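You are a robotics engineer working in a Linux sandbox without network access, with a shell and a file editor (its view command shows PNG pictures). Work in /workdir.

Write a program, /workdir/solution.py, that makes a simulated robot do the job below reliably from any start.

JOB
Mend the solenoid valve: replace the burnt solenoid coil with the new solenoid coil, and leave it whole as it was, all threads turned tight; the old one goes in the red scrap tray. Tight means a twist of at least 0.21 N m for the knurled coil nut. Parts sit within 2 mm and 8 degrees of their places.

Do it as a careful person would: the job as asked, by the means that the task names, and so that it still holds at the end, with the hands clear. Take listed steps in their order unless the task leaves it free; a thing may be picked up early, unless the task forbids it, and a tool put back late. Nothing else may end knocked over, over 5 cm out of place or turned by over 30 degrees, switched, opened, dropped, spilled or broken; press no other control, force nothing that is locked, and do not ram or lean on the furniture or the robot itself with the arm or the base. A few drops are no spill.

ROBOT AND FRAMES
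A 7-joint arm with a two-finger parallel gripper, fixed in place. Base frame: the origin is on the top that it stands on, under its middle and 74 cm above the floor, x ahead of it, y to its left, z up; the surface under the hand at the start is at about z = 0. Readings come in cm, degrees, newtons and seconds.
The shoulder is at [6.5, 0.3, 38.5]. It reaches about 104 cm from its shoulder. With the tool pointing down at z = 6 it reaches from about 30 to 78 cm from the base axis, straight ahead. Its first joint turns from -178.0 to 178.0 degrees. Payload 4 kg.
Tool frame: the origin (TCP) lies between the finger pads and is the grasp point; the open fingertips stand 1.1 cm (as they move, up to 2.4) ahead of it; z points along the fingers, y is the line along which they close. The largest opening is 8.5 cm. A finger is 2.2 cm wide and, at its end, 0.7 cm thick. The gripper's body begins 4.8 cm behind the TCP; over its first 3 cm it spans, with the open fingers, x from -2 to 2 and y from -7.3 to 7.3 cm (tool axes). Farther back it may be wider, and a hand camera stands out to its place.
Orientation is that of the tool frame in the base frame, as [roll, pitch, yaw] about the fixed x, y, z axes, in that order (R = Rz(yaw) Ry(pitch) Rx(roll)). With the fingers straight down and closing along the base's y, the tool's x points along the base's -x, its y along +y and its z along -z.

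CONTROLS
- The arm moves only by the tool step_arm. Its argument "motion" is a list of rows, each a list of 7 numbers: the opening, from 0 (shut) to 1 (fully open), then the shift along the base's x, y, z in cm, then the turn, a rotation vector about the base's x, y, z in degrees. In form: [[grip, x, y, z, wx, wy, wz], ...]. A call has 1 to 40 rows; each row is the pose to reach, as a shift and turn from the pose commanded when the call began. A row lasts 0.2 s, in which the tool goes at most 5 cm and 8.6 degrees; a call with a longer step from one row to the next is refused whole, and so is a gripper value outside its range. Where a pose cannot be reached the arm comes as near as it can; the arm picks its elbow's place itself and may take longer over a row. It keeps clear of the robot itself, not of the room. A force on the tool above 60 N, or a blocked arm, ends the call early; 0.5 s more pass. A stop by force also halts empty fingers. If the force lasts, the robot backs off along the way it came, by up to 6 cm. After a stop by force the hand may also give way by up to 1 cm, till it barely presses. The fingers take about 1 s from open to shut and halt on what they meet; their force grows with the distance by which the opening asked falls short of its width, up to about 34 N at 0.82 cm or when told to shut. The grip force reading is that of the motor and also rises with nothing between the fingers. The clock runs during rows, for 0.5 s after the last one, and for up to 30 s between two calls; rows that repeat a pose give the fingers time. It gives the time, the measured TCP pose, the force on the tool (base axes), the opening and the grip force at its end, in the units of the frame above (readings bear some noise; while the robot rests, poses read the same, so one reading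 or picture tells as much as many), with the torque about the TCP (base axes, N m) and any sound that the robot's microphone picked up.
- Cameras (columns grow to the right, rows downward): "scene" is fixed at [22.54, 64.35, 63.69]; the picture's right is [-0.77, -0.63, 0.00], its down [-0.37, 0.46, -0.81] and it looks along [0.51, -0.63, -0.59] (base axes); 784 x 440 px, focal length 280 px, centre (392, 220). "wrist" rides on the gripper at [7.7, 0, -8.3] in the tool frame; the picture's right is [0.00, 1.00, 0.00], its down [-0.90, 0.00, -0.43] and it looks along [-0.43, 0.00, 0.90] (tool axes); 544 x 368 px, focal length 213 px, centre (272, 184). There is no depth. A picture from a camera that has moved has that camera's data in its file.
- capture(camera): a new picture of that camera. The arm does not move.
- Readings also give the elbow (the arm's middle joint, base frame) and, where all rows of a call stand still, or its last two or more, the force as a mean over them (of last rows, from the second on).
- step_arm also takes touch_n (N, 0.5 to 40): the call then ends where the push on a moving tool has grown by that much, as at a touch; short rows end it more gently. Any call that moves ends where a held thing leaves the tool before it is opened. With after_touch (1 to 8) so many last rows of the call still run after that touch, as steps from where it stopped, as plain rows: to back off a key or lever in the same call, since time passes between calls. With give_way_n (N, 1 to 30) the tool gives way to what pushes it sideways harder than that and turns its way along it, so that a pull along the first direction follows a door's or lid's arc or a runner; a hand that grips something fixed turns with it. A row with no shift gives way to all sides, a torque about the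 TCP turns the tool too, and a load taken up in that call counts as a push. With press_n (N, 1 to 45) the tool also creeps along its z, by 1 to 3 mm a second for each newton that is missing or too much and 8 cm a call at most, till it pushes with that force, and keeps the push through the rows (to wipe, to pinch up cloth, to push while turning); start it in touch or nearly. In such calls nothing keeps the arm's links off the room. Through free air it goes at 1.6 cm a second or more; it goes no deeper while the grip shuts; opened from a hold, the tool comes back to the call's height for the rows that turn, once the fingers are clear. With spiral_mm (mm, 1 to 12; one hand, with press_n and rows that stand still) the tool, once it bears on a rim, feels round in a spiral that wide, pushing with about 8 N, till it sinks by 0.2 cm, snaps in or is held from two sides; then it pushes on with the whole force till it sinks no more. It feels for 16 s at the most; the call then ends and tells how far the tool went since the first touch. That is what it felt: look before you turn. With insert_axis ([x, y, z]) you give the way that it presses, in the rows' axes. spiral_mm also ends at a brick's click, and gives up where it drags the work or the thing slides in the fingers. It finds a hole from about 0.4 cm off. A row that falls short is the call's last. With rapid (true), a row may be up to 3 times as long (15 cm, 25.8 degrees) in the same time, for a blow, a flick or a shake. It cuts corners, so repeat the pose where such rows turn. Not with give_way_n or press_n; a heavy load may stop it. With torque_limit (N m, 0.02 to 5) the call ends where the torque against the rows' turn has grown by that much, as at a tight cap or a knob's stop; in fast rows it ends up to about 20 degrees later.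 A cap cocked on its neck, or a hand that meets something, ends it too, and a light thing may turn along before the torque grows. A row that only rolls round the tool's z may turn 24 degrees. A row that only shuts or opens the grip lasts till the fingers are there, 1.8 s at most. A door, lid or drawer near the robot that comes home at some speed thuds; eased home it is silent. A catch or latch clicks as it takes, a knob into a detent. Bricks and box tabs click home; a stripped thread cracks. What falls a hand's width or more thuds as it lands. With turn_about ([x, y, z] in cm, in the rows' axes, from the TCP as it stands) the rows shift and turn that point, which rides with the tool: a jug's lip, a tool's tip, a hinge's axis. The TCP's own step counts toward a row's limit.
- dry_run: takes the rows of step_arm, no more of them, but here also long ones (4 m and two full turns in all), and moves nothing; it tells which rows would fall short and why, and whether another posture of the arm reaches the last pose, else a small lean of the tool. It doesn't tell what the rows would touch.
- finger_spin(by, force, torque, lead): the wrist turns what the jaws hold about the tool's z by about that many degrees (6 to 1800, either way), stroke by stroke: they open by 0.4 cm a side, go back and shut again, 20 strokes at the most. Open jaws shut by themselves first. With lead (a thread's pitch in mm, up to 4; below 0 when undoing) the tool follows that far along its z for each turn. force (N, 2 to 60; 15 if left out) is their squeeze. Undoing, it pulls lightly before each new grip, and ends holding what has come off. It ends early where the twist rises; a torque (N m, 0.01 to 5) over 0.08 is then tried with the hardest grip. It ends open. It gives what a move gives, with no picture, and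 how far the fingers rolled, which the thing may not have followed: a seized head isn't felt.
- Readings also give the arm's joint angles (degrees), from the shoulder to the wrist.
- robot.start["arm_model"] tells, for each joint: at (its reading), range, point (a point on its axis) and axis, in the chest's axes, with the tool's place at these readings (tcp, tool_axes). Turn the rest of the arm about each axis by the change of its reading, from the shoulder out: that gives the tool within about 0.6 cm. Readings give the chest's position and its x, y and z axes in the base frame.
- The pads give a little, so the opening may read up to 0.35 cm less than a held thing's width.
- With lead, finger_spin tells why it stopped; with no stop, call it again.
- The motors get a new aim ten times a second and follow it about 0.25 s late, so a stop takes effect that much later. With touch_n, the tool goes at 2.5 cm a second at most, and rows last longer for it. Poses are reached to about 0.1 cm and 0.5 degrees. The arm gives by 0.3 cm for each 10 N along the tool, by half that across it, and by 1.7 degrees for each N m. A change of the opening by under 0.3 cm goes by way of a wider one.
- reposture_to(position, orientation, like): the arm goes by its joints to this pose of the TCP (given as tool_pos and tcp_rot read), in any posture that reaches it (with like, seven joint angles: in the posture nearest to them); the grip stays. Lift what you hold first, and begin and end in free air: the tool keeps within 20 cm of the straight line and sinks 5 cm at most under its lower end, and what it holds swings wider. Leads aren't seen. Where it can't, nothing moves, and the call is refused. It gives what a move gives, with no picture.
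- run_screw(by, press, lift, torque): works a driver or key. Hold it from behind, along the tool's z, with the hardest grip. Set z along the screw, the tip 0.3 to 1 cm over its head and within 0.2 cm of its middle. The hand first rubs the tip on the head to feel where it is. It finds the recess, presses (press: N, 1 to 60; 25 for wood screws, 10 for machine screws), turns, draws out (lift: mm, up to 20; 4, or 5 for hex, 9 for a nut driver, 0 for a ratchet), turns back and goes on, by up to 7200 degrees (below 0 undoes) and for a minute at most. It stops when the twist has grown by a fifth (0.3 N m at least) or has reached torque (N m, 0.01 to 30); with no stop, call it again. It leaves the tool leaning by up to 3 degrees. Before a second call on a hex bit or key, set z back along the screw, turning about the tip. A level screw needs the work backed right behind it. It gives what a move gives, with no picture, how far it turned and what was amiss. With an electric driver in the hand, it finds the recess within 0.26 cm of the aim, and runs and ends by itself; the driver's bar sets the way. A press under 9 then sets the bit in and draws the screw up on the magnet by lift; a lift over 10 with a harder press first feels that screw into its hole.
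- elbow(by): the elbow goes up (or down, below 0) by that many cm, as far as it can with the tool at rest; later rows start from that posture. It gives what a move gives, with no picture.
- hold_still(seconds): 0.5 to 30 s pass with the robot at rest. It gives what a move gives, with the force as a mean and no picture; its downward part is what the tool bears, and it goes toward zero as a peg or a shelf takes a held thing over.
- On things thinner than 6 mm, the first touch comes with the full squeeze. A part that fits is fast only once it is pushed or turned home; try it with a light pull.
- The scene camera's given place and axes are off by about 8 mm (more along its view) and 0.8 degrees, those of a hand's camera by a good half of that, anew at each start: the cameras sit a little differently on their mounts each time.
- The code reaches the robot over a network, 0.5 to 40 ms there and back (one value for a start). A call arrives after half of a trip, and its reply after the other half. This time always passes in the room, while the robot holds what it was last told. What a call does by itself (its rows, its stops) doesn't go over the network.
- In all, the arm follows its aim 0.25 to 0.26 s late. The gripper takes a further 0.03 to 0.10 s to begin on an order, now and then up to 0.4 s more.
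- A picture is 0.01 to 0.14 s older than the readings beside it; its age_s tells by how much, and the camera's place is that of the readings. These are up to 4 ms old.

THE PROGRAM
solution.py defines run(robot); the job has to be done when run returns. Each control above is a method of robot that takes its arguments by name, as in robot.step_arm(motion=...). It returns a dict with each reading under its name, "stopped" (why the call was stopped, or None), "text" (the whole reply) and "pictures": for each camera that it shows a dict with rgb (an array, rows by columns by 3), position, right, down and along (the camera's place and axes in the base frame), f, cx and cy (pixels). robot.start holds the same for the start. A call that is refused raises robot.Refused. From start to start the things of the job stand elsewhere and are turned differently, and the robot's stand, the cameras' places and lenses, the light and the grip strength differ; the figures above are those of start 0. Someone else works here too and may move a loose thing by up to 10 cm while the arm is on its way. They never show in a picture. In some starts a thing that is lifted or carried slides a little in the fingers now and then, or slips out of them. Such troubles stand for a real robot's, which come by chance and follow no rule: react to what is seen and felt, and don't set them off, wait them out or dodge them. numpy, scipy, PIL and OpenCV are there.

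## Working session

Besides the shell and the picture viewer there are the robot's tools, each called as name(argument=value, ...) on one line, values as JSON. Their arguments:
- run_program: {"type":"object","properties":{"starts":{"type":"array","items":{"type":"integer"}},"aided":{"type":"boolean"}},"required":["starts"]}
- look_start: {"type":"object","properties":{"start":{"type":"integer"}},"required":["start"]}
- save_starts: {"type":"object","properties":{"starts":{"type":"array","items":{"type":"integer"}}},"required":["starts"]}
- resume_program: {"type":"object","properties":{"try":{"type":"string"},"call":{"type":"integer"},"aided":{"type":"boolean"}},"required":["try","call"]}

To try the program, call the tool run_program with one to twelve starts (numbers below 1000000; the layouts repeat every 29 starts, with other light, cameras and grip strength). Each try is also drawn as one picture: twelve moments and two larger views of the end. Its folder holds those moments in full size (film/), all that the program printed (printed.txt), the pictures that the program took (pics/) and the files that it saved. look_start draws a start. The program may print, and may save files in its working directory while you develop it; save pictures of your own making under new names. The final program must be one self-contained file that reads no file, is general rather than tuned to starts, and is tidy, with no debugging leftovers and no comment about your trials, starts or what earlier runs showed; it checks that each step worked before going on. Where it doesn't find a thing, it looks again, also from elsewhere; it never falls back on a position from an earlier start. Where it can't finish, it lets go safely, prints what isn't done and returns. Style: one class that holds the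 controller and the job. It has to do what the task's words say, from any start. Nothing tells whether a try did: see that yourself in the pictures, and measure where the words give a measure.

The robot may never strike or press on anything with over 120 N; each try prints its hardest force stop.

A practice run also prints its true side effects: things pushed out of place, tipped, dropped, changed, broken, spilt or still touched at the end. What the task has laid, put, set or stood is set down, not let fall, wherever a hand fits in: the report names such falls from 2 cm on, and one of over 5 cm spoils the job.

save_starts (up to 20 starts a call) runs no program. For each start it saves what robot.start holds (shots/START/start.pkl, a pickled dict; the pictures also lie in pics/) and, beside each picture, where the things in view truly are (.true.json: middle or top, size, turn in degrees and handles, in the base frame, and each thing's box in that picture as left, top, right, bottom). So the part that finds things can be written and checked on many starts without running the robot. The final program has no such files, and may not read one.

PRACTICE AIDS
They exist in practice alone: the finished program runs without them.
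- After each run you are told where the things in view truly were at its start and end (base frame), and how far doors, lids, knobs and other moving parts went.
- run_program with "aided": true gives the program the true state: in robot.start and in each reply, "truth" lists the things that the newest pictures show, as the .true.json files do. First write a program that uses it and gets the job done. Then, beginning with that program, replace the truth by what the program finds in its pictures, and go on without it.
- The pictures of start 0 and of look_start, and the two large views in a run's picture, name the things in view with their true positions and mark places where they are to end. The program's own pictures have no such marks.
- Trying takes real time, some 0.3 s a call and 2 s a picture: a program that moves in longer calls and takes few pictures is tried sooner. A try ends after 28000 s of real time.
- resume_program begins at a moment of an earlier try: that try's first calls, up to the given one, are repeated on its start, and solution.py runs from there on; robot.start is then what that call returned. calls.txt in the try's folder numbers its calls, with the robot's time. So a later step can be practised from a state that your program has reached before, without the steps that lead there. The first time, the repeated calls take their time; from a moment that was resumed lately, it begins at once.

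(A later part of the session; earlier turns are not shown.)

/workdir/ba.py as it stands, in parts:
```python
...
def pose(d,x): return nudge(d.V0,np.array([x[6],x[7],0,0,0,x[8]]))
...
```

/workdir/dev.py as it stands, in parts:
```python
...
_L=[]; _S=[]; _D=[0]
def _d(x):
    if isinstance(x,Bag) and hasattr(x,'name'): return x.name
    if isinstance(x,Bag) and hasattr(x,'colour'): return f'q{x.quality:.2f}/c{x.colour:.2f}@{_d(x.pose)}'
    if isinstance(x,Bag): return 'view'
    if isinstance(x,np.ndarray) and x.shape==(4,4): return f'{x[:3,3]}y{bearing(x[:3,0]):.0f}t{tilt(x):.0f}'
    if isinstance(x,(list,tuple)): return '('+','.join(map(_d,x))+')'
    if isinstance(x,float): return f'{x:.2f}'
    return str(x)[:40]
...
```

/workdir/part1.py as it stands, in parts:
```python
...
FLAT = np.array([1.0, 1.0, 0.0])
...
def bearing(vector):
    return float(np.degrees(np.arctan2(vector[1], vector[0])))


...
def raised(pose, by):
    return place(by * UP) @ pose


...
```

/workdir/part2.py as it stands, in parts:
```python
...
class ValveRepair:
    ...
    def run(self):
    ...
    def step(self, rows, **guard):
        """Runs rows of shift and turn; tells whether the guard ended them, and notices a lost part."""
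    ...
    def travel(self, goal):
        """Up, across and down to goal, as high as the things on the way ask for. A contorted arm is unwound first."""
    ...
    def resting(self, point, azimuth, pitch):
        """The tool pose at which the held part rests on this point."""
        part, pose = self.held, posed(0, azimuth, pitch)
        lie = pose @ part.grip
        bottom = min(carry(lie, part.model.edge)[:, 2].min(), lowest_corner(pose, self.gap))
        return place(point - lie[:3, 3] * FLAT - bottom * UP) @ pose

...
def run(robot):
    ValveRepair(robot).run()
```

run_program(starts=[1014,1019,123,124], aided=true)

```text
start 1014: the program ran to its end; ended at 646 s after 329 calls; force stops 0; side effects: none; picture: runs/044_start1014/film.png
truly, at the start (base frame, cm): solenoid coil middle [56.9, 19.2, 2.2], turned 5.0 degrees; coil spacer middle [43.8, 24.0, 10.3], turned 45.0 degrees; solenoid coil middle [44.2, 23.7, 12.8], turned 45.0 degrees; knurled coil nut middle [43.8, 24.0, 15.8], turned 45.0 degrees; burnt solenoid coil middle [44.2, 23.7, 7.7], turned 45.0 degrees; red scrap tray top [60.8, 45.3, 0.4], turned 45.0 degrees; leaflet middle [19.7, 41.9, 13.3], turned 39.0 degrees
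truly, at the end (base frame, cm): solenoid coil middle [44.1, 23.7, 7.7], turned 46.0 degrees; coil spacer middle [43.8, 24.1, 10.2], turned 30.0 degrees; solenoid coil middle [44.2, 23.7, 12.8], turned 45.0 degrees; knurled coil nut middle [43.8, 24.0, 15.8], turned 133.0 degrees; burnt solenoid coil middle [60.9, 45.4, 2.6], turned 127.0 degrees; red scrap tray top [60.8, 45.3, 0.4], turned 45.0 degrees; leaflet middle [19.7, 41.9, 13.3], turned 39.0 degrees; scrap tray middle [60.8, 45.3, 1.5], turned 45.0 degrees
real 386 troubles ['new coil slipped out of']

start 1019: the program ran to its end; ended at 642 s after 322 calls; force stops 0; side effects: none; picture: runs/044_start1019/film.png
truly, at the start (base frame, cm): solenoid coil middle [43.3, -1.5, 2.2], turned 29.0 degrees; coil spacer middle [52.3, -15.6, 10.3], turned -45.0 degrees; solenoid coil middle [52.0, -15.9, 12.8], turned -45.0 degrees; knurled coil nut middle [52.3, -15.6, 15.8], turned -45.0 degrees; burnt solenoid coil middle [52.0, -15.9, 7.7], turned -45.0 degrees; red scrap tray top [73.5, -32.5, 0.4], turned -45.0 degrees; leaflet middle [68.5, 4.3, 13.3], turned -52.0 degrees
truly, at the end (base frame, cm): solenoid coil middle [52.0, -15.9, 7.7], turned -45.0 degrees; solenoid coil middle [52.0, -15.9, 12.8], turned -45.0 degrees; knurled coil nut middle [52.3, -15.6, 15.8], turned 36.0 degrees; burnt solenoid coil middle [73.6, -32.7, 2.6], turned 66.0 degrees; red scrap tray top [73.5, -32.5, 0.4], turned -45.0 degrees; leaflet middle [68.5, 4.3, 13.3], turned -52.0 degrees; scrap tray middle [73.5, -32.5, 1.5], turned -45.0 degrees
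real 384 troubles []

start 123: the program ran to its end; ended at 632 s after 316 calls; force stops 0; side effects: none; picture: runs/044_start123/film.png
truly, at the start (base frame, cm): solenoid coil middle [37.9, 30.0, 2.2], turned 99.0 degrees; coil spacer middle [34.0, 48.0, 10.3], turned 90.0 degrees; solenoid coil middle [34.5, 48.0, 12.8], turned 90.0 degrees; knurled coil nut middle [34.0, 48.0, 15.8], turned 90.0 degrees; burnt solenoid coil middle [34.5, 48.0, 7.7], turned 90.0 degrees; red scrap tray top [31.0, 75.0, 0.4], turned 90.0 degrees; leaflet middle [12.7, 49.0, 13.3], turned 93.0 degrees
truly, at the end (base frame, cm): solenoid coil middle [34.5, 48.0, 7.7], turned 89.0 degrees; solenoid coil middle [34.5, 48.0, 12.8], turned 90.0 degrees; knurled coil nut middle [34.0, 48.0, 15.8], turned 124.0 degrees; burnt solenoid coil middle [30.9, 75.1, 2.6], turned 157.0 degrees; red scrap tray top [31.0, 75.0, 0.4], turned 90.0 degrees; leaflet middle [12.7, 49.0, 13.3], turned 93.0 degrees; scrap tray middle [31.0, 75.0, 1.5], turned 90.0 degrees
real 379 troubles []

start 124: the program ran to its end; ended at 624 s after 319 calls; force stops 0; side effects: none; picture: runs/044_start124/film.png
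truly, at the start (base frame, cm): solenoid coil middle [27.8, 41.9, 2.2], turned 100.0 degrees; coil spacer middle [19.0, 53.0, 10.3], turned 90.0 degrees; solenoid coil middle [19.5, 53.0, 12.8], turned 90.0 degrees; knurled coil nut middle [19.0, 53.0, 15.8], turned 90.0 degrees; burnt solenoid coil middle [19.5, 53.0, 7.7], turned 90.0 degrees; red scrap tray top [16.0, 80.0, 0.4], turned 90.0 degrees; leaflet middle [-15.7, 45.5, 13.3], turned 79.0 degrees
truly, at the end (base frame, cm): solenoid coil middle [19.5, 53.0, 7.7], turned 90.0 degrees; coil spacer middle [19.0, 53.0, 10.2], turned 90.0 degrees; solenoid coil middle [19.5, 53.0, 12.8], turned 90.0 degrees; knurled coil nut middle [19.0, 53.0, 15.8], turned -180.0 degrees; burnt solenoid coil middle [16.0, 80.0, 2.6], turned 167.0 degrees; red scrap tray top [16.0, 80.0, 0.4], turned 90.0 degrees; scrap tray middle [16.0, 80.0, 1.5], turned 90.0 degrees; leaflet middle [-15.7, 45.5, 13.3], turned 79.0 degrees
real 379 troubles []
```

```bash
cd /workdir; cp final_v6.py solution.py
```

```text
(no output)
```

```bash
cd /workdir; cat > fault4.py <<'E'

import random as _rnd
def _main(job):
    rs=_rnd.Random(int(job.robot.start['pictures']['wrist']['rgb'].astype(int).sum())+_SEED)
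    todo={job.nut.name}; bind={rs.choice([job.burnt.name,None,None])}
    lower,move=job.lower,job.move
    def lw(pose):
        p=job.held
        if p.name not in todo: return lower(pose)
        todo.discard(p.name)
        spot=(pose@p.grip)[:3,3]*FLAT
        job.travel(raised(pose,12))
        job.move(raised(job.resting(spot,bearing(spot),rs.choice([68,72])),rs.choice([2,3,5])))
        job.reading=job.robot.step_arm(motion=[[1.]+[0.]*6]*3)
        job.reading=job.robot.step_arm(motion=[[1.,0,0,k,0,0,0] for k in (2,4,6,8,8)])
        _L.append(f"{job.reading['time']:6.1f} DROP {p.name} {_d(job.tool)}")
        job.step(np.zeros((2,6)))
    def mv(goal,**k):
        if k.get('touch_n')==20 and job.held and job.held.name in bind:
            bind.clear(); goal=goal.copy(); goal[:3,3]+=1.5*goal[:3,1]
            _L.append(f"{job.reading['time']:6.1f} BIND")
        return move(goal,**k)
    job.lower,job.move=lw,mv
    job.run()
E
(cat part1.py part2.py dev.py fault4.py; echo '_SEED=1') > solution.py
```

```text
(no output)
```

run_program(starts=[125,126,127,128,129,130,131,132,133,134], aided=true)

```text
start 125: the program ran to its end; ended at 712 s after 359 calls; force stops 0; side effects: none; picture: runs/045_start125/film.png
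truly, at the start (base frame, cm): solenoid coil middle [16.9, 70.4, 2.2], turned 99.0 degrees; coil spacer middle [26.0, 52.0, 10.3], turned -90.0 degrees; solenoid coil middle [25.5, 52.0, 12.8], turned -90.0 degrees; knurled coil nut middle [26.0, 52.0, 15.8], turned -90.0 degrees; burnt solenoid coil middle [25.5, 52.0, 7.7], turned -90.0 degrees; red scrap tray top [29.0, 25.0, 0.4], turned -90.0 degrees
truly, at the end (base frame, cm): solenoid coil middle [25.5, 52.0, 7.7], turned -90.0 degrees; solenoid coil middle [25.5, 52.0, 12.8], turned -90.0 degrees; knurled coil nut middle [26.0, 52.0, 15.8], turned -120.0 degrees; burnt solenoid coil middle [29.3, 25.5, 2.6], turned 137.0 degrees; red scrap tray top [29.0, 25.0, 0.4], turned -90.0 degrees; leaflet middle [56.3, 61.5, 13.3], turned -85.0 degrees; scrap tray middle [29.0, 25.0, 1.5], turned -90.0 degrees
real 428 troubles ['ped in row 5: the arm w', 'ped in row 2: the arm w', 'coil nut slipped out of', 'coil nut slipped out of']

start 126: the program ran to its end; ended at 818 s after 425 calls; force stops 1, the hardest at 65 N; side effects: wm upper on the floor; wm scrap was pushed out of place; picture: runs/045_start126/film.png
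truly, at the start (base frame, cm): solenoid coil middle [61.3, 37.5, 2.2], turned -143.0 degrees; coil spacer middle [55.2, 18.4, 10.3], turned -135.0 degrees; solenoid coil middle [54.8, 18.7, 12.8], turned -135.0 degrees; knurled coil nut middle [55.2, 18.4, 15.8], turned -135.0 degrees; burnt solenoid coil middle [54.8, 18.7, 7.7], turned -135.0 degrees; red scrap tray top [38.2, -2.8, 0.4], turned -135.0 degrees; scrap tray middle [38.2, -2.8, 1.5], turned -135.0 degrees
truly, at the end (base frame, cm): solenoid coil middle [54.8, 18.7, 7.7], turned -135.0 degrees; coil spacer middle [55.2, 18.4, 10.3], turned -79.0 degrees; knurled coil nut middle [42.3, 26.0, 0.9], turned 91.0 degrees; burnt solenoid coil middle [32.1, -2.9, 2.6], turned 175.0 degrees; red scrap tray top [32.0, -3.4, 0.4], turned -138.0 degrees; scrap tray middle [32.0, -3.4, 1.5], turned -138.0 degrees; leaflet middle [84.9, 6.3, 13.3], turned -139.0 degrees
Stopped: the sound coil is not to be found. Not done: fit the sound coil; screw the nut tight; check the tray; check the valve.
real 525 troubles ['coil nut slipped out of', 'ped in row 2: the held ', 'sound coil slipped out ', 'sound coil is not to be']

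start 127: the program ran to its end; ended at 928 s after 475 calls; force stops 0; side effects: none; picture: runs/045_start127/film.png
truly, at the start (base frame, cm): solenoid coil middle [44.4, 23.7, 2.2], turned 145.0 degrees; coil spacer middle [36.8, 31.1, 10.3], turned 45.0 degrees; solenoid coil middle [37.1, 30.8, 12.8], turned 45.0 degrees; knurled coil nut middle [36.8, 31.1, 15.8], turned 45.0 degrees; burnt solenoid coil middle [37.1, 30.8, 7.7], turned 45.0 degrees; red scrap tray top [53.7, 52.3, 0.4], turned 45.0 degrees
truly, at the end (base frame, cm): solenoid coil middle [37.1, 30.8, 7.7], turned 45.0 degrees; coil spacer middle [36.7, 31.1, 10.2], turned 44.0 degrees; solenoid coil middle [37.1, 30.8, 12.8], turned 46.0 degrees; knurled coil nut middle [36.8, 31.1, 15.8], turned 143.0 degrees; burnt solenoid coil middle [54.3, 52.6, 2.6], turned 135.0 degrees; red scrap tray top [53.7, 52.3, 0.4], turned 45.0 degrees; scrap tray middle [53.7, 52.3, 1.5], turned 45.0 degrees; leaflet middle [10.4, 54.0, 13.3], turned 47.0 degrees
real 562 troubles ['coil nut slipped out of', 'new coil slipped out of', 'coil nut slipped out of']

start 128: the program ran to its end; ended at 725 s after 371 calls; force stops 0; side effects: none; picture: runs/045_start128/film.png
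truly, at the start (base frame, cm): solenoid coil middle [42.3, 30.5, 2.2], turned -25.0 degrees; coil spacer middle [34.0, 38.0, 10.3], turned 90.0 degrees; solenoid coil middle [34.5, 38.0, 12.8], turned 90.0 degrees; knurled coil nut middle [34.0, 38.0, 15.8], turned 90.0 degrees; burnt solenoid coil middle [34.5, 38.0, 7.7], turned 90.0 degrees; red scrap tray top [31.0, 65.0, 0.4], turned 90.0 degrees; leaflet middle [4.8, 44.3, 13.3], turned 100.0 degrees
truly, at the end (base frame, cm): solenoid coil middle [34.4, 38.0, 7.7], turned 91.0 degrees; coil spacer middle [34.0, 38.0, 10.2], turned 90.0 degrees; solenoid coil middle [34.5, 38.0, 12.8], turned 90.0 degrees; knurled coil nut middle [34.0, 38.0, 15.8], turned 11.0 degrees; burnt solenoid coil middle [31.3, 65.2, 2.6], turned 154.0 degrees; red scrap tray top [31.0, 65.0, 0.4], turned 90.0 degrees; leaflet middle [4.8, 44.3, 13.3], turned 100.0 degrees; scrap tray middle [31.0, 65.0, 1.5], turned 90.0 degrees
real 429 troubles ['coil nut slipped out of']

start 129: the program ran to its end; ended at 837 s after 429 calls; force stops 0; side effects: none; picture: runs/045_start129/film.png
truly, at the start (base frame, cm): solenoid coil middle [28.6, 41.2, 2.2], turned 108.0 degrees; coil spacer middle [29.0, 53.0, 10.3], turned 90.0 degrees; solenoid coil middle [29.5, 53.0, 12.8], turned 90.0 degrees; knurled coil nut middle [29.0, 53.0, 15.8], turned 90.0 degrees; burnt solenoid coil middle [29.5, 53.0, 7.7], turned 90.0 degrees; red scrap tray top [26.0, 80.0, 0.4], turned 90.0 degrees
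truly, at the end (base frame, cm): solenoid coil middle [29.5, 53.0, 7.7], turned 91.0 degrees; solenoid coil middle [29.5, 53.0, 12.8], turned 90.0 degrees; knurled coil nut middle [29.0, 53.0, 15.8], turned 20.0 degrees; burnt solenoid coil middle [25.9, 79.7, 2.6], turned 162.0 degrees; red scrap tray top [26.0, 80.0, 0.4], turned 90.0 degrees; leaflet middle [2.9, 48.7, 13.3], turned 78.0 degrees; scrap tray middle [26.0, 80.0, 1.5], turned 90.0 degrees
real 475 troubles ['coil nut slipped out of']

start 130: the program ran to its end; ended at 287 s after 150 calls; force stops 0; side effects: wm nut on the floor; picture: runs/045_start130/film.png
truly, at the start (base frame, cm): solenoid coil middle [34.7, 40.4, 2.2], turned -69.0 degrees; coil spacer middle [19.0, 53.0, 10.3], turned 90.0 degrees; solenoid coil middle [19.5, 53.0, 12.8], turned 90.0 degrees; knurled coil nut middle [19.0, 53.0, 15.8], turned 90.0 degrees; burnt solenoid coil middle [19.5, 53.0, 7.7], turned 90.0 degrees; red scrap tray top [16.0, 80.0, 0.4], turned 90.0 degrees
truly, at the end (base frame, cm): solenoid coil middle [34.7, 40.4, 2.2], turned -69.0 degrees; coil spacer middle [19.0, 53.0, 10.3], turned 90.0 degrees; solenoid coil middle [19.5, 53.0, 12.9], turned 90.0 degrees; burnt solenoid coil middle [19.5, 53.0, 7.7], turned 90.0 degrees; red scrap tray top [16.0, 80.0, 0.4], turned 90.0 degrees
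Stopped: the coil nut is not to be found. Not done: take off the nut; take off the sound coil; take off the spacer; scrap the burnt coil; fit the new coil; fit the spacer; fit the sound coil; screw the nut tight; check the tray; check the valve.
real 183 troubles ['coil nut slipped out of', 'coil nut is not to be f']

start 131: the program ran to its end; ended at 748 s after 365 calls; force stops 0; side effects: none; picture: runs/045_start131/film.png
truly, at the start (base frame, cm): solenoid coil middle [36.8, 34.9, 2.2], turned 21.0 degrees; coil spacer middle [29.0, 53.0, 10.3], turned 90.0 degrees; solenoid coil middle [29.5, 53.0, 12.8], turned 90.0 degrees; knurled coil nut middle [29.0, 53.0, 15.8], turned 90.0 degrees; burnt solenoid coil middle [29.5, 53.0, 7.7], turned 90.0 degrees; red scrap tray top [26.0, 80.0, 0.4], turned 90.0 degrees; leaflet middle [3.6, 52.1, 13.3], turned 103.0 degrees
truly, at the end (base frame, cm): solenoid coil middle [29.5, 53.0, 7.7], turned 89.0 degrees; coil spacer middle [29.1, 53.0, 10.2], turned 89.0 degrees; solenoid coil middle [29.5, 53.0, 12.8], turned 89.0 degrees; knurled coil nut middle [29.0, 53.0, 15.8], turned 152.0 degrees; burnt solenoid coil middle [26.1, 79.5, 2.6], turned 159.0 degrees; red scrap tray top [26.0, 80.0, 0.4], turned 90.0 degrees; leaflet middle [3.6, 52.1, 13.3], turned 103.0 degrees; scrap tray middle [26.0, 80.0, 1.5], turned 90.0 degrees
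real 446 troubles ['coil nut slipped out of']

start 132: the program ran to its end; ended at 799 s after 411 calls; force stops 0; side effects: none; picture: runs/045_start132/film.png
truly, at the start (base frame, cm): solenoid coil middle [37.6, 31.7, 2.2], turned 90.0 degrees; coil spacer middle [43.0, 21.0, 10.3], turned 0.0 degrees; solenoid coil middle [43.0, 20.5, 12.8], turned 0.0 degrees; knurled coil nut middle [43.0, 21.0, 15.8], turned 0.0 degrees; burnt solenoid coil middle [43.0, 20.5, 7.7], turned 0.0 degrees; red scrap tray top [70.0, 24.0, 0.4], turned 0.0 degrees; leaflet middle [50.1, 47.8, 13.3], turned -8.0 degrees
truly, at the end (base frame, cm): solenoid coil middle [43.0, 20.5, 7.7], turned 0.0 degrees; coil spacer middle [43.0, 21.0, 10.2], turned -5.0 degrees; solenoid coil middle [43.0, 20.5, 12.8], turned 1.0 degrees; knurled coil nut middle [43.0, 21.0, 15.8], turned 20.0 degrees; burnt solenoid coil middle [70.3, 23.6, 2.6], turned 50.0 degrees; red scrap tray top [70.0, 24.0, 0.4], turned 0.0 degrees; leaflet middle [50.1, 47.8, 13.3], turned -8.0 degrees; scrap tray middle [70.0, 24.0, 1.5], turned 0.0 degrees
real 455 troubles ['coil nut slipped out of', 'spacer is no longer whe']

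start 133: the program ran to its end; ended at 320 s after 157 calls; force stops 0; side effects: none; picture: runs/045_start133/film.png
truly, at the start (base frame, cm): solenoid coil middle [32.8, 34.8, 2.2], turned -104.0 degrees; coil spacer middle [29.0, 53.0, 10.3], turned 90.0 degrees; solenoid coil middle [29.5, 53.0, 12.8], turned 90.0 degrees; knurled coil nut middle [29.0, 53.0, 15.8], turned 90.0 degrees; burnt solenoid coil middle [29.5, 53.0, 7.7], turned 90.0 degrees; red scrap tray top [26.0, 80.0, 0.4], turned 90.0 degrees
truly, at the end (base frame, cm): solenoid coil middle [32.8, 34.8, 2.2], turned -104.0 degrees; coil spacer middle [29.0, 53.0, 10.3], turned 90.0 degrees; solenoid coil middle [29.5, 53.0, 12.9], turned 90.0 degrees; knurled coil nut middle [56.3, -9.6, 1.5], turned 109.0 degrees; burnt solenoid coil middle [29.5, 53.0, 7.7], turned 90.0 degrees; red scrap tray top [26.0, 80.0, 0.4], turned 90.0 degrees
Stopped: the coil nut is not to be found. Not done: take off the nut; take off the sound coil; take off the spacer; scrap the burnt coil; fit the new coil; fit the spacer; fit the sound coil; screw the nut tight; check the tray; check the valve.
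real 197 troubles ['coil nut slipped out of', 'coil nut is not to be f']

start 134: the program ran to its end; ended at 691 s after 357 calls; force stops 0; side effects: none; picture: runs/045_start134/film.png
truly, at the start (base frame, cm): solenoid coil middle [37.1, 26.3, 2.2], turned 142.0 degrees; coil spacer middle [29.0, 43.0, 10.3], turned 90.0 degrees; solenoid coil middle [29.5, 43.0, 12.8], turned 90.0 degrees; knurled coil nut middle [29.0, 43.0, 15.8], turned 90.0 degrees; burnt solenoid coil middle [29.5, 43.0, 7.7], turned 90.0 degrees; red scrap tray top [26.0, 70.0, 0.4], turned 90.0 degrees
truly, at the end (base frame, cm): solenoid coil middle [29.5, 43.0, 7.7], turned 90.0 degrees; solenoid coil middle [29.5, 43.0, 12.8], turned 90.0 degrees; knurled coil nut middle [29.0, 43.0, 15.8], turned 137.0 degrees; burnt solenoid coil middle [26.4, 70.3, 2.6], turned 159.0 degrees; red scrap tray top [26.0, 70.0, 0.4], turned 90.0 degrees; leaflet middle [-2.8, 44.1, 13.3], turned 90.0 degrees; scrap tray middle [26.0, 70.0, 1.5], turned 90.0 degrees
real 422 troubles ['coil nut slipped out of']
```

```bash
cd /workdir; cp final_v6.py solution.py; for d in runs/045_*; do echo "$d $(grep -c BIND $d/log.txt) $(awk '/DROP/{f=1} f' $d/log.txt | grep -E 'find\(coil nut' | head -4 | sed -E 's/.*-> +//; s/ +/ /g' | tr '\n' ';' | cut -c1-150)"; done
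```

```text
runs/045_start125 1 [11.3 46.27 0.85]y0t180;[11.31 46.26 0.85]y0t180;[10.53 40.52 0.85]y0t0;
runs/045_start126 1 [42.26 26.06 0.85]y0t180;
runs/045_start127 0 [50.35 28.87 0.85]y0t180;[50.24 28.91 0.85]y0t180;[55.76 25.14 0.85]y0t180;[59.88 18.21 0.85]y0t180;
runs/045_start128 0 [43.7 37.61 0.85]y0t180;[43.67 37.6 0.85]y0t180;[51.81 34.44 0.85]y0t180;[50.6 34.24 1.5 ]y109t90;
runs/045_start129 0 [38.25 47.58 1.5 ]y-180t90;[38.42 47.41 1.5 ]y0t90;[45.23 39.79 0.85]y0t0;
runs/045_start130 0 !!RuntimeError('the coil nut is not to be found') [32.98 51.94 14.67]y126t72;
runs/045_start131 1 [39.12 48.89 0.85]y0t180;[39.09 48.88 0.85]y0t180;[45.79 40.45 0.85]y0t180;[44.56 40.25 1.5 ]y130t90;
runs/045_start132 0 [42.7 9.71 0.85]y0t180;[42.71 9.73 0.85]y0t180;[46.34 4.04 0.85]y0t180;[46.06 4.14 0.85]y0t180;
runs/045_start133 0 !!RuntimeError('the coil nut is not to be found') [42.04 51.98 14.74]y122t71;
runs/045_start134 0 [35.81 35.29 0.85]y0t0;[35.82 35.32 0.85]y0t0;[42.08 37.21 0.85]y0t0;
```

```bash
cd /workdir && md5sum solution.py final_v6.py && wc -l part1.py part2.py && ls runs | tail -25 && grep -c hold_still runs/042_*/calls.txt
```

```text
4cf56b9059c0766ffec1a2481763b74f  solution.py
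4cf56b9059c0766ffec1a2481763b74f  final_v6.py
  410 part1.py
  823 part2.py
 1233 total
042_start1014
042_start1015
042_start1016
042_start1017
042_start1018
042_start1019
042_start1020
042_start1021
042_start1022
042_start1023
043_start1019
044_start1014
044_start1019
044_start123
044_start124
045_start125
045_start126
045_start127
045_start128
045_start129
045_start130
045_start131
045_start132
045_start133
045_start134
runs/042_start1012/calls.txt:0
runs/042_start1013/calls.txt:0
runs/042_start1014/calls.txt:1
runs/042_start1015/calls.txt:0
runs/042_start1016/calls.txt:0
runs/042_start1017/calls.txt:0
runs/042_start1018/calls.txt:0
runs/042_start1019/calls.txt:1
runs/042_start1020/calls.txt:0
runs/042_start1021/calls.txt:0
runs/042_start1022/calls.txt:1
runs/042_start1023/calls.txt:0
```

```bash
cd /workdir && cat part1.py
```

```text
"""Replaces the burnt coil of a solenoid valve. Lengths are in cm, angles in degrees."""
import contextlib
import itertools
from types import SimpleNamespace as Bag

import cv2
import numpy as np
from scipy.optimize import least_squares
from scipy.spatial import cKDTree
from scipy.spatial.transform import Rotation

# ---------------------------------------------------------------- geometry

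UP = np.array([0.0, 0.0, 1.0])
FLAT = np.array([1.0, 1.0, 0.0])


def wrap(angle):
    return (angle + 180) % 360 - 180


def heading(angle):
    return np.array([np.cos(np.radians(angle)), np.sin(np.radians(angle)), 0.0])


def bearing(vector):
    return float(np.degrees(np.arctan2(vector[1], vector[0])))


def apart(a, b=0):
    """Distance in plan."""
    return np.linalg.norm((a - b)[..., :2], axis=-1)


def unit(vectors):
    return vectors / np.maximum(np.linalg.norm(vectors, axis=-1, keepdims=True), 1e-9)


def turn(rotvec):
    return Rotation.from_rotvec(rotvec, degrees=True).as_matrix()


def place(at=(0, 0, 0), axes=np.eye(3)):
    pose = np.eye(4)
    pose[:3, :3], pose[:3, 3] = axes, at
    return pose


def carry(pose, points):
    return points @ pose[:3, :3].T + pose[:3, 3]


def nudge(pose, change):
    """The pose shifted by change[:3] and turned about its own origin by change[3:]."""
    return place(pose[:3, 3] + change[:3], turn(change[3:]) @ pose[:3, :3])


def raised(pose, by):
    return place(by * UP) @ pose


def tilt(pose):
    return np.degrees(np.arccos(np.clip(pose[2, 2], -1, 1)))


def grid(reach, step):
    ticks = np.arange(-reach, reach + step / 2, step)
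    return np.stack(np.meshgrid(ticks, ticks), -1).reshape(-1, 2)


# ---------------------------------------------------------------- models of the things

# Bounds of log brightness, log red/green and log green/blue, each relative to the bench.
TONES = np.array([[[-9.0, -0.55], [-0.08, 0.05], [-0.16, -0.025]],
                  [[-0.50, 9.0], [-0.09, 0.00], [-0.16, -0.06]],
                  [[-1.20, 9.0], [-0.06, 0.27], [0.22, 0.90]],
                  [[-1.30, 0.00], [0.12, 0.46], [0.02, 0.34]],
                  [[-0.70, -0.20], [-0.09, -0.01], [-0.16, -0.06]],
                  [[-9.0, 0.10], [0.38, 9.0], [-0.15, 0.04]],
                  [[-0.60, 0.30], [-0.02, 0.04], [-0.02, 0.04]],
                  [[-9.0, 0.00], [-0.08, 0.27], [-0.16, 0.90]],
                  [[-0.80, 9.0], [-0.09, 0.04], [-0.16, 0.04]],
                  [[0.22, 9.0], [-0.20, 0.05], [-0.22, 0.30]]], np.float32)
TONE_SLACK = np.array([0.2, 0.04, 0.04], np.float32)
BLACK, STEEL, BRASS, BROWN, GREY, RED, BENCH, HOLE, LABEL, SHINY_BRASS = range(10)
LUG_REACH = 3.01


def disc(radius, corners=24, x=0.0, y=0.0):
    angles = np.arange(corners) * 2 * np.pi / corners
    return np.c_[x + radius * np.cos(angles), y + radius * np.sin(angles)]


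def rect(x0, x1, y0, y1):
    return np.array([[x0, y0], [x1, y0], [x1, y1], [x0, y1]], float)


def prism(outline, z0, z1, tone, step=0.35):
    """A convex solid as points on its edges, spots on its faces and its bounding planes."""
    sides = np.roll(outline, -1, 0) - outline
    corners, length = len(outline), np.linalg.norm(sides, axis=1)
    along = np.c_[unit(sides), np.zeros(corners)]
    out = np.cross(along, UP)
    offsets = (out[:, :2] * outline).sum(1)
    count = np.maximum(1, np.round(length / step)).astype(int)
    side = np.repeat(np.arange(corners), count)
    rim = outline[side] + sides[side] * np.concatenate([(np.arange(n) + 0.5) / n for n in count])[:, None]
    inside = outline.mean(0) + grid(np.ptp(outline, axis=0).max() / 2, step)
    inside = inside[(inside @ out[:, :2].T < offsets - 0.02).all(1)]
    layers = round((z1 - z0) / step)

    def table(xy, *columns):
        return np.hstack([xy] + [np.broadcast_to(c, (len(xy), np.shape(c)[-1])) for c in columns])

    edges, spots = [], []
    for z, cap in ((z1, UP), (z0, -UP)):
        spots.append(table(inside, [z], cap * step ** 2))
        edges.append(table(rim, [z], along[side], out[side] if layers else cap, cap, [0]))
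    for z in z0 + (z1 - z0) * (np.arange(layers) + 0.5) / max(layers, 1):
        spots.append(table(rim, [z], out[side] * (length / count)[side, None] * (z1 - z0) / layers))
        edges.append(table(outline, [z], UP, out, np.roll(out, 1, 0), [corners > 8]))
    edges, spots = np.vstack(edges), np.vstack(spots)
    return Bag(edge=edges[:, :3], along=edges[:, 3:6], left=edges[:, 6:9], right=edges[:, 9:12],
               smooth=edges[:, 12] > 0, spot=spots[:, :3], area=spots[:, 3:], tone=np.full(len(spots), tone),
               normal=np.vstack([out, UP, -UP]), offset=np.r_[offsets, z1, -z0], faces=np.array([corners + 2]))


def moved(model, pose):
    turned = {key: vars(model)[key] @ pose[:3, :3].T for key in ('along', 'left', 'right', 'area', 'normal')}
    return Bag(**{**vars(model), **turned, 'edge': carry(pose, model.edge), 'spot': carry(pose, model.spot),
                  'offset': model.offset + turned['normal'] @ pose[:3, 3]})


def join(*models):
    return Bag(**{key: np.concatenate([vars(model)[key] for model in models]) for key in vars(models[0])})


def coil_model(tone, ring, bore):
    """A coil in these tones, about its middle, with the lug towards +x."""
    solids = [prism(disc(2.08), -2.14, 2.14, tone), prism(rect(1.8, LUG_REACH, -1.04, 1.04), -1.12, 1.12, tone),
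              prism(disc(1.32), 2.14, 2.16, ring, 0.15), prism(disc(0.97), 2.16, 2.18, bore, 0.2),
              prism(disc(0.85), -2.16, -2.14, bore, 0.2)]
    if tone == BLACK:
        solids.append(moved(prism(rect(-0.42, 0.58, -0.91, 0.91), 3.02, 3.03, LABEL), place(axes=turn([0, 90, 0]))))
    return join(*solids)


COIL, BURNT_COIL = coil_model(BLACK, STEEL, BLACK), coil_model(BROWN, HOLE, HOLE)
SPACER = join(prism(disc(2.07), -0.46, 0.46, STEEL), prism(disc(0.89), -0.48, 0.48, HOLE, 0.2))
NUT = join(prism(disc(1.49), -0.7, 0.42, SHINY_BRASS, 0.25), prism(disc(1.28), 0.42, 0.9, SHINY_BRASS, 0.25),
           prism(disc(0.85), -0.72, -0.7, SHINY_BRASS, 0.15))
TRAY = prism(rect(-5.96, 5.96, -6.91, 6.91), 0, 2.95, RED, 0.7)
BODY = join(prism(rect(-5.02, 5.02, -8.03, 8.03), 0, 0.44, GREY, 0.6),
            prism(rect(-3.64, 3.64, -5.36, 5.36), 0.44, 4.32, STEEL, 0.6),
            prism(disc(2.0, 6) @ [[0, 1], [-1, 0]], 4.32, 5.5, STEEL, 0.6),
            prism(disc(0.74), 5.5, 15.8, HOLE, 0.5),
            *[prism(disc(0.6, 12, x, y), 1.0, 1.08, STEEL, 0.4) for x in (-3.8, 3.8) for y in (-6.8, 6.8)],
            *[moved(prism(disc(0.73, 12), 3.64, 5.3, SHINY_BRASS, 0.4), place([0, y, 2.25], turn([0, 90, 0])))
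              for y in (-3.3, 3.3)])
VALVE = join(BODY, *[moved(model, place(z * UP)) for model, z in
                     ((BURNT_COIL, 7.65), (SPACER, 10.25), (COIL, 12.85), (NUT, 15.85))])

# ---------------------------------------------------------------- the arm and the hand

SHOULDER = np.array([6.5, 0.3, 38.5])
UPPER_ARM, FOREARM, WRIST = 42.1, 31.45, np.array([0, 0, -31.0])


def posed(position, azimuth, pitch=0):
    """A tool pose with a level closing axis: the camera towards azimuth, the fingers pitched that way from plumb."""
    return place(position, turn(azimuth * UP) @ turn([0, -pitch, 0]) @ np.diag([1.0, -1, -1]))


def swing_and_lean(tool):
    """The tool's azimuth, and the rotation vector that leans it away from straight down."""
    axis = np.cross(UP, -tool[:3, 2])
    lean = unit(axis) * np.degrees(np.arctan2(np.linalg.norm(axis), -tool[2, 2]))
    return bearing(turn(-lean) @ tool[:3, 0]), lean


def fingertip(gap):
    """How far the fingertips stand ahead of the TCP."""
    return np.interp(gap, [0, 3, 4.2, 6.4, 8.5], [2.4, 2.35, 2.2, 1.8, 1.1])


def hand_boxes(gap):
    """The fingers and the palm as x, y and z ranges in the tool frame."""
    tip, half = fingertip(gap), gap / 2
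    finger = [[(-1.1, 1.1), (half, half + 0.75), (tip - 3.8, tip)],
              [(-0.8, 0.8), (half + 0.7, half + 1.5), (tip - 3.8, tip - 1.8)],
              [(-1.4, 1.4), (half + 0.3, half + 2.0), (tip - 5.2, tip - 3.4)],
              [(-2.0, 2.0), (min(half + 0.3, 1.5 + half / 3), half + 3.1), (-7.8, tip - 5.0)]]
    return finger + [[x, (-y[1], -y[0]), z] for x, y, z in finger] + [[(-2, 2), (-3.8, 3.8), (-7.8, -4.8)]]


def hand_balls(gap):
    """The fingers, the body and what stands out from it, and the wrist as balls (x, y, z, radius) in the tool frame."""
    tip, half = fingertip(gap), gap / 2
    side = [(x, half + 0.35, z, 0.5) for x in (-0.7, 0.7) for z in (1.8, tip - 1.6)]
    side += [(0, half + 0.8, tip - 2.9, 1.0), (0, half + 1.0, tip - 4.6, 1.4), (0, half + 1.2, -5.8, 2.2),
             (-4.9, 1.6, -9.3, 2.2), (6.5, 2.2, -16.3, 2.8)]
    body = [(0, 0, -8.8, 4), (0, 0, -13, 4.5), (0, 0, -20, 6), (0, 0, -28, 7), (4.5, 0, -10.5, 2.5), (7.7, 0, -9.5, 3)]
    return np.array(side + [(x, -y, z, radius) for x, y, z, radius in side] + body)


def in_reach(tool):
    """Whether the arm gets there with its elbow up, and without folding its wrist back or winding it to a stop."""
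    span = carry(tool, WRIST) - SHOULDER
    stretch = np.linalg.norm(span)
    if not 26 < stretch < 69:
        return False
    corner = np.arccos((FOREARM ** 2 + stretch ** 2 - UPPER_ARM ** 2) / (2 * FOREARM * stretch))
    slope = np.arccos(span[2] / stretch) + corner
    hand = turn([0, -np.degrees(slope), 0]) @ turn(-bearing(span) * UP) @ tool[:3, :3]
    roll, bend, spin = bearing(hand[:, 2]), tilt(hand), bearing(hand[2] * [1, -1, 0])
    return abs(wrap(roll + spin)) < 155 if bend < 15 else abs(roll) < 85 and bend < 110 and abs(spin) < 156


# ---------------------------------------------------------------- seeing


def make_view(picture, mount, tool, gap):
    """A wrist picture with its corrected camera, its gradients and how well each pixel suits each tone."""
    given = place(picture['position'], np.array([picture['right'], picture['down'], picture['along']]).T)
    image = cv2.GaussianBlur(np.asarray(picture['rgb'], np.float32), (0, 0), 0.6)
    view = Bag(given=given, camera=given @ mount, f=picture['f'], image=image,
               centre=np.array([picture['cx'], picture['cy']]) - 0.5,
               slope=np.dstack([cv2.Sobel(image, -1, *order, scale=1 / 8) for order in ((1, 0), (0, 1))]),
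               free=np.zeros(image.shape[:2], np.float32))
    view.free[2:-2, 2:-2] = 1
    for box in hand_boxes(gap):
        corners = project(view, carry(tool, np.array(list(itertools.product(*box)))))
        cv2.fillConvexPoly(view.free, cv2.convexHull(np.round(corners).astype(np.int32)), 0)
    red, green, blue = np.moveaxis(np.log(image + 8), 2, 0)
    shade = np.dstack([green, red - green, green - blue])
    rough = cv2.blur(np.abs(cv2.Laplacian(cv2.GaussianBlur(green, (0, 0), 1.5), -1)), (9, 9))
    plain = (view.free > 0) & (image[..., 1] > 70)
    shade -= np.median(shade[plain & (rough <= np.median(rough[plain]))], axis=0)
    beyond = [np.maximum(low - shade, shade - high) / TONE_SLACK for low, high in TONES.transpose(0, 2, 1)]
    view.tones = np.dstack([np.clip(1 - 2 * np.maximum.reduce(cv2.split(b)), -1, 1) * view.free for b in beyond])
    view.tones[..., SHINY_BRASS] = view.tones[..., [BRASS, SHINY_BRASS]].max(2)
    glare = (image[..., 1] > max(225, 0.96 * image[..., 1].max())) & (view.free > 0)
    for metal in (SHINY_BRASS, STEEL):
        view.tones[glare, metal] = 1
    bare = (view.tones[..., BENCH] > 0) & (np.linalg.norm(view.slope, axis=2) < 9)
    _, patches = cv2.connectedComponents(cv2.erode(bare.astype(np.uint8), np.ones((3, 3))))
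    size, light = np.bincount(patches.ravel()), np.bincount(patches.ravel(), shade[..., 0].ravel())
    view.bench = ((size > 8000) & (light > -0.2 * size))[patches] & (patches > 0)
    return view


def project(view, points, camera=None):
    camera = view.camera if camera is None else camera
    local = (points - camera[:3, 3]) @ camera[:3, :3]
    return view.centre + view.f * local[..., :2] / np.maximum(local[..., 2:], 0.1)


def cast(view, pixels, z):
    """Where the rays of these pixels meet the level z."""
    rays = np.concatenate([(pixels - view.centre) / view.f, np.ones_like(pixels[..., :1])], -1) @ view.camera[:3, :3].T
    return view.camera[:3, 3] + rays * (z - view.camera[2, 3]) / np.minimum(rays[..., 2:], -1e-3)


def pick(layer, pixels, *channel):
    """The layer at the nearest pixels; the border stands for everything outside."""
    column, row = (np.clip(np.round(pixels[..., k]).astype(int), 0, layer.shape[1 - k] - 1) for k in (0, 1))
    return layer[(row, column, *channel)]


def hidden(model, points, eye):
    """Which of the points the model's solids hide from the eye."""
    near = (points @ model.normal.T - model.offset).astype(np.float32)
    far = (eye @ model.normal.T - model.offset).astype(np.float32)
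    first = np.cumsum(model.faces) - model.faces
    with np.errstate(divide='ignore', invalid='ignore'):
        share = near / (near - far)
    enter = np.maximum.reduceat(np.where(near > 0, np.where(far > 0, 2, share), 0), first, axis=1)
    leave = np.minimum.reduceat(np.where((near <= 0) & (far > 0), share, 1), first, axis=1)
    return (enter < leave).any(1)


def unblocked(view, points, others):
    return np.ones(len(points)) if others is None else 1.0 - hidden(others, points + 0.1 * UP, view.camera[:3, 3])


def edges_seen(view, model, pose):
    """The edge points that the model turns to the camera, with their pixels and their normals in the picture."""
    eye = carry(np.linalg.inv(pose), view.camera[:3, 3])
    left, right = (((eye - model.edge) * face).sum(1) > 0 for face in (model.left, model.right))
    index = np.flatnonzero(np.where(model.smooth, left != right, left | right))
    index = index[~hidden(model, (model.edge + 0.007 * (model.left + model.right))[index], eye)]
    pixels = project(view, carry(pose, model.edge[index]))
    tangents = unit(project(view, carry(pose, model.edge[index] + 0.01 * model.along[index])) - pixels)
    return model.edge[index], pixels, tangents @ [[0, 1], [-1, 0]]


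def likeness(view, model, pose, others=None, shifts=np.zeros((1, 2))):
    """How the picture's colours and edges agree with the model, at the best of these shifts in the picture.

    quality is about 1 for a true match in full sight; evidence also grows with how much is explained.
    """
    eye = carry(np.linalg.inv(pose), view.camera[:3, 3])
    size = (unit(eye - model.spot) * model.area).sum(1)
    index = np.flatnonzero(size > 0)
    stride = len(index) // 900 + 1
    index = index[::stride]
    index = index[~hidden(model, model.spot[index] + 0.005 * unit(model.area[index]), eye)]
    spots, tone, size = carry(pose, model.spot[index]), model.tone[index], size[index] * stride
    weight = size / np.sqrt(np.bincount(tone, size))[tone]
    suits = pick(view.tones, project(view, spots) + shifts[:, None], tone) * unblocked(view, spots, others)
    colour = suits @ weight / max(weight.sum(), 1e-9)
    points, pixels, normals = edges_seen(view, model, pose)
    pixels = pixels + shifts[:, None]
    slope, free = pick(view.slope, pixels), pick(view.free, pixels) * unblocked(view, carry(pose, points), others)
    across = np.linalg.norm(slope[..., :3] * normals[:, :1] + slope[..., 3:] * normals[:, 1:], axis=2)
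    along = np.linalg.norm(slope[..., :3] * normals[:, 1:] - slope[..., 3:] * normals[:, :1], axis=2)
    crisp = (across - along) / (across + along + 5)
    quality = 0.4 * colour + (crisp * free).sum(1) / max(len(normals), 1)
    evidence = 4 * suits @ size + ((crisp - 0.2) * free).sum(1)
    best, middle = quality.argmax(), carry(pose, model.edge.mean(0))
    shift = cast(view, project(view, middle) + shifts[best], middle[2]) - middle if len(shifts) > 1 else 0 * UP
    return Bag(quality=quality[best], colour=colour[best], evidence=evidence[best], pose=place(shift) @ pose)


def trace(view, model, pose, reach, others=None):
    """Pairs the model's edge points with the sharpest edges within reach pixels across them."""
    points, pixels, normals = edges_seen(view, model, pose)
    steps = np.arange(-reach - 1, reach + 1.1, 0.5)
    lines = (pixels[:, None] + steps[:, None] * normals[:, None]).astype(np.float32)
    profile = cv2.remap(view.image, lines, None, cv2.INTER_LINEAR) if len(lines) else np.zeros((0, len(steps), 3))
    jump = np.linalg.norm(profile[:, 2:] - profile[:, :-2], axis=2)
    before, peak, after, steps = jump[:, :-2], jump[:, 1:-1], jump[:, 2:], steps[2:-2]
    worth = peak * ((peak >= before) & (peak > after)) * np.exp(-2 * (steps / reach) ** 2)
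    best = np.arange(len(worth)), worth.argmax(1)
    offset = steps[best[1]] + 0.25 * (before - after)[best] / np.minimum((before - 2 * peak + after)[best], -1e-6)
    weight = np.clip(peak[best] / 30 - 0.15, 0, 1) * (worth[best] > 0) * pick(view.free, pixels)
    weight *= unblocked(view, carry(pose, points), others)
    return points, pixels + np.clip(offset, -reach, reach)[:, None] * normals, normals * np.sqrt(weight)[:, None]


def softened(errors, scale):
    return np.sign(errors) * np.sqrt(np.log1p((errors / scale) ** 2))


def fit(view, model, pose, spread, others=None):
    """The pose that lays the model on the picture's edges; spread says how far each of its six numbers may go."""
    change, spread = np.zeros(6), np.array(spread, float)
    for reach in (4, 3, 2, 2):
        points, found, normals = trace(view, model, nudge(pose, change * spread), reach, others)

        def misfit(x):
            across = ((project(view, carry(nudge(pose, x * spread), points)) - found) * normals).sum(1)
            return np.r_[softened(across, reach / 3), x]
        change = least_squares(misfit, change, method='lm', max_nfev=60).x
    return nudge(pose, change * spread)


def calibrate(views, valve):
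    """The camera's error on its mount and the valve's pose that suit all of these views."""
    spread, x = np.array([0.5, 0.5, 0.7, 0.5, 0.5, 0.5, 2, 2, 0, 0, 0, 5]), np.zeros(12)
    for reach in (4, 4, 3, 2, 2):
        pairs = []
        for view in views:
            view.camera = view.given @ nudge(np.eye(4), (x * spread)[:6])
            pose = nudge(valve, (x * spread)[6:])
            if not x.any():
                pose = fit(view, VALVE, centred(view, VALVE, pose, 2).pose, (1, 1, 1, 0, 0, 5))
            pairs.append((view, *trace(view, VALVE, pose, reach)))

        def misfit(y):
            mount, pose = nudge(np.eye(4), (y * spread)[:6]), nudge(valve, (y * spread)[6:])
            across = np.concatenate([((project(view, carry(pose, points), view.given @ mount) - found) * normals).sum(1)
                                     for view, points, found, normals in pairs])
            return np.r_[softened(across, reach / 3 if x.any() else 5), y]
        x = least_squares(misfit, x, method='lm', max_nfev=200).x
    return nudge(np.eye(4), (x * spread)[:6]), nudge(valve, (x * spread)[6:])


def blobs(view, tones, z, radius, most, allowed=lambda points: True):
    """Middles of patches of about this radius on the level z: for each of the tones the clearest few."""
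    cell, count, found = radius / 4, int(50 / (radius / 4)), []
    ticks = np.arange(-count, count + 1) * cell
    points = view.camera[:3, 3] * FLAT + np.dstack([*np.meshgrid(ticks, ticks), np.full((len(ticks),) * 2, z)])
    for tone in tones:
        plan = ((pick(view.tones, project(view, points), tone) > 0) & allowed(points)).astype(np.float32)
        plan = cv2.morphologyEx(plan, cv2.MORPH_CLOSE, np.ones((3, 3)))
        score = cv2.GaussianBlur(plan, (0, 0), 2.5) - 0.9 * cv2.GaussianBlur(plan, (0, 0), 7)
        peaks = (score >= cv2.dilate(score, np.ones((7, 7)))) & (score > 0.1)
        found += [point for point in points[peaks][np.argsort(-score[peaks])][:most]
                  if all(apart(point, earlier) > cell * 1.5 for earlier in found)]
    return found


def best_of(view, model, poses, spread, others=None, reach=2, tries=4):
    """Of these rough poses the match that explains the picture best once it is fitted."""
    rough = sorted((likeness(view, model, pose, others, grid(reach, reach / 2)) for pose in poses),
                   key=lambda match: -match.evidence)
    return max((likeness(view, model, fit(view, model, match.pose, spread, others), others) for match in rough[:tries]),
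               key=lambda match: match.evidence)


def centred(view, model, pose, reach, others=None):
    """The best match within reach (cm) of this pose, on its level."""
    pixels = reach * view.f / np.linalg.norm(pose[:3, 3] - view.camera[:3, 3])
    pose = likeness(view, model, pose, others, grid(pixels, pixels / 6)).pose
    return likeness(view, model, pose, others, grid(pixels / 6, pixels / 18))


def spun(pose, step):
    return [nudge(pose, np.r_[0, 0, 0, 0, 0, angle]) for angle in range(0, 360, step)]
```

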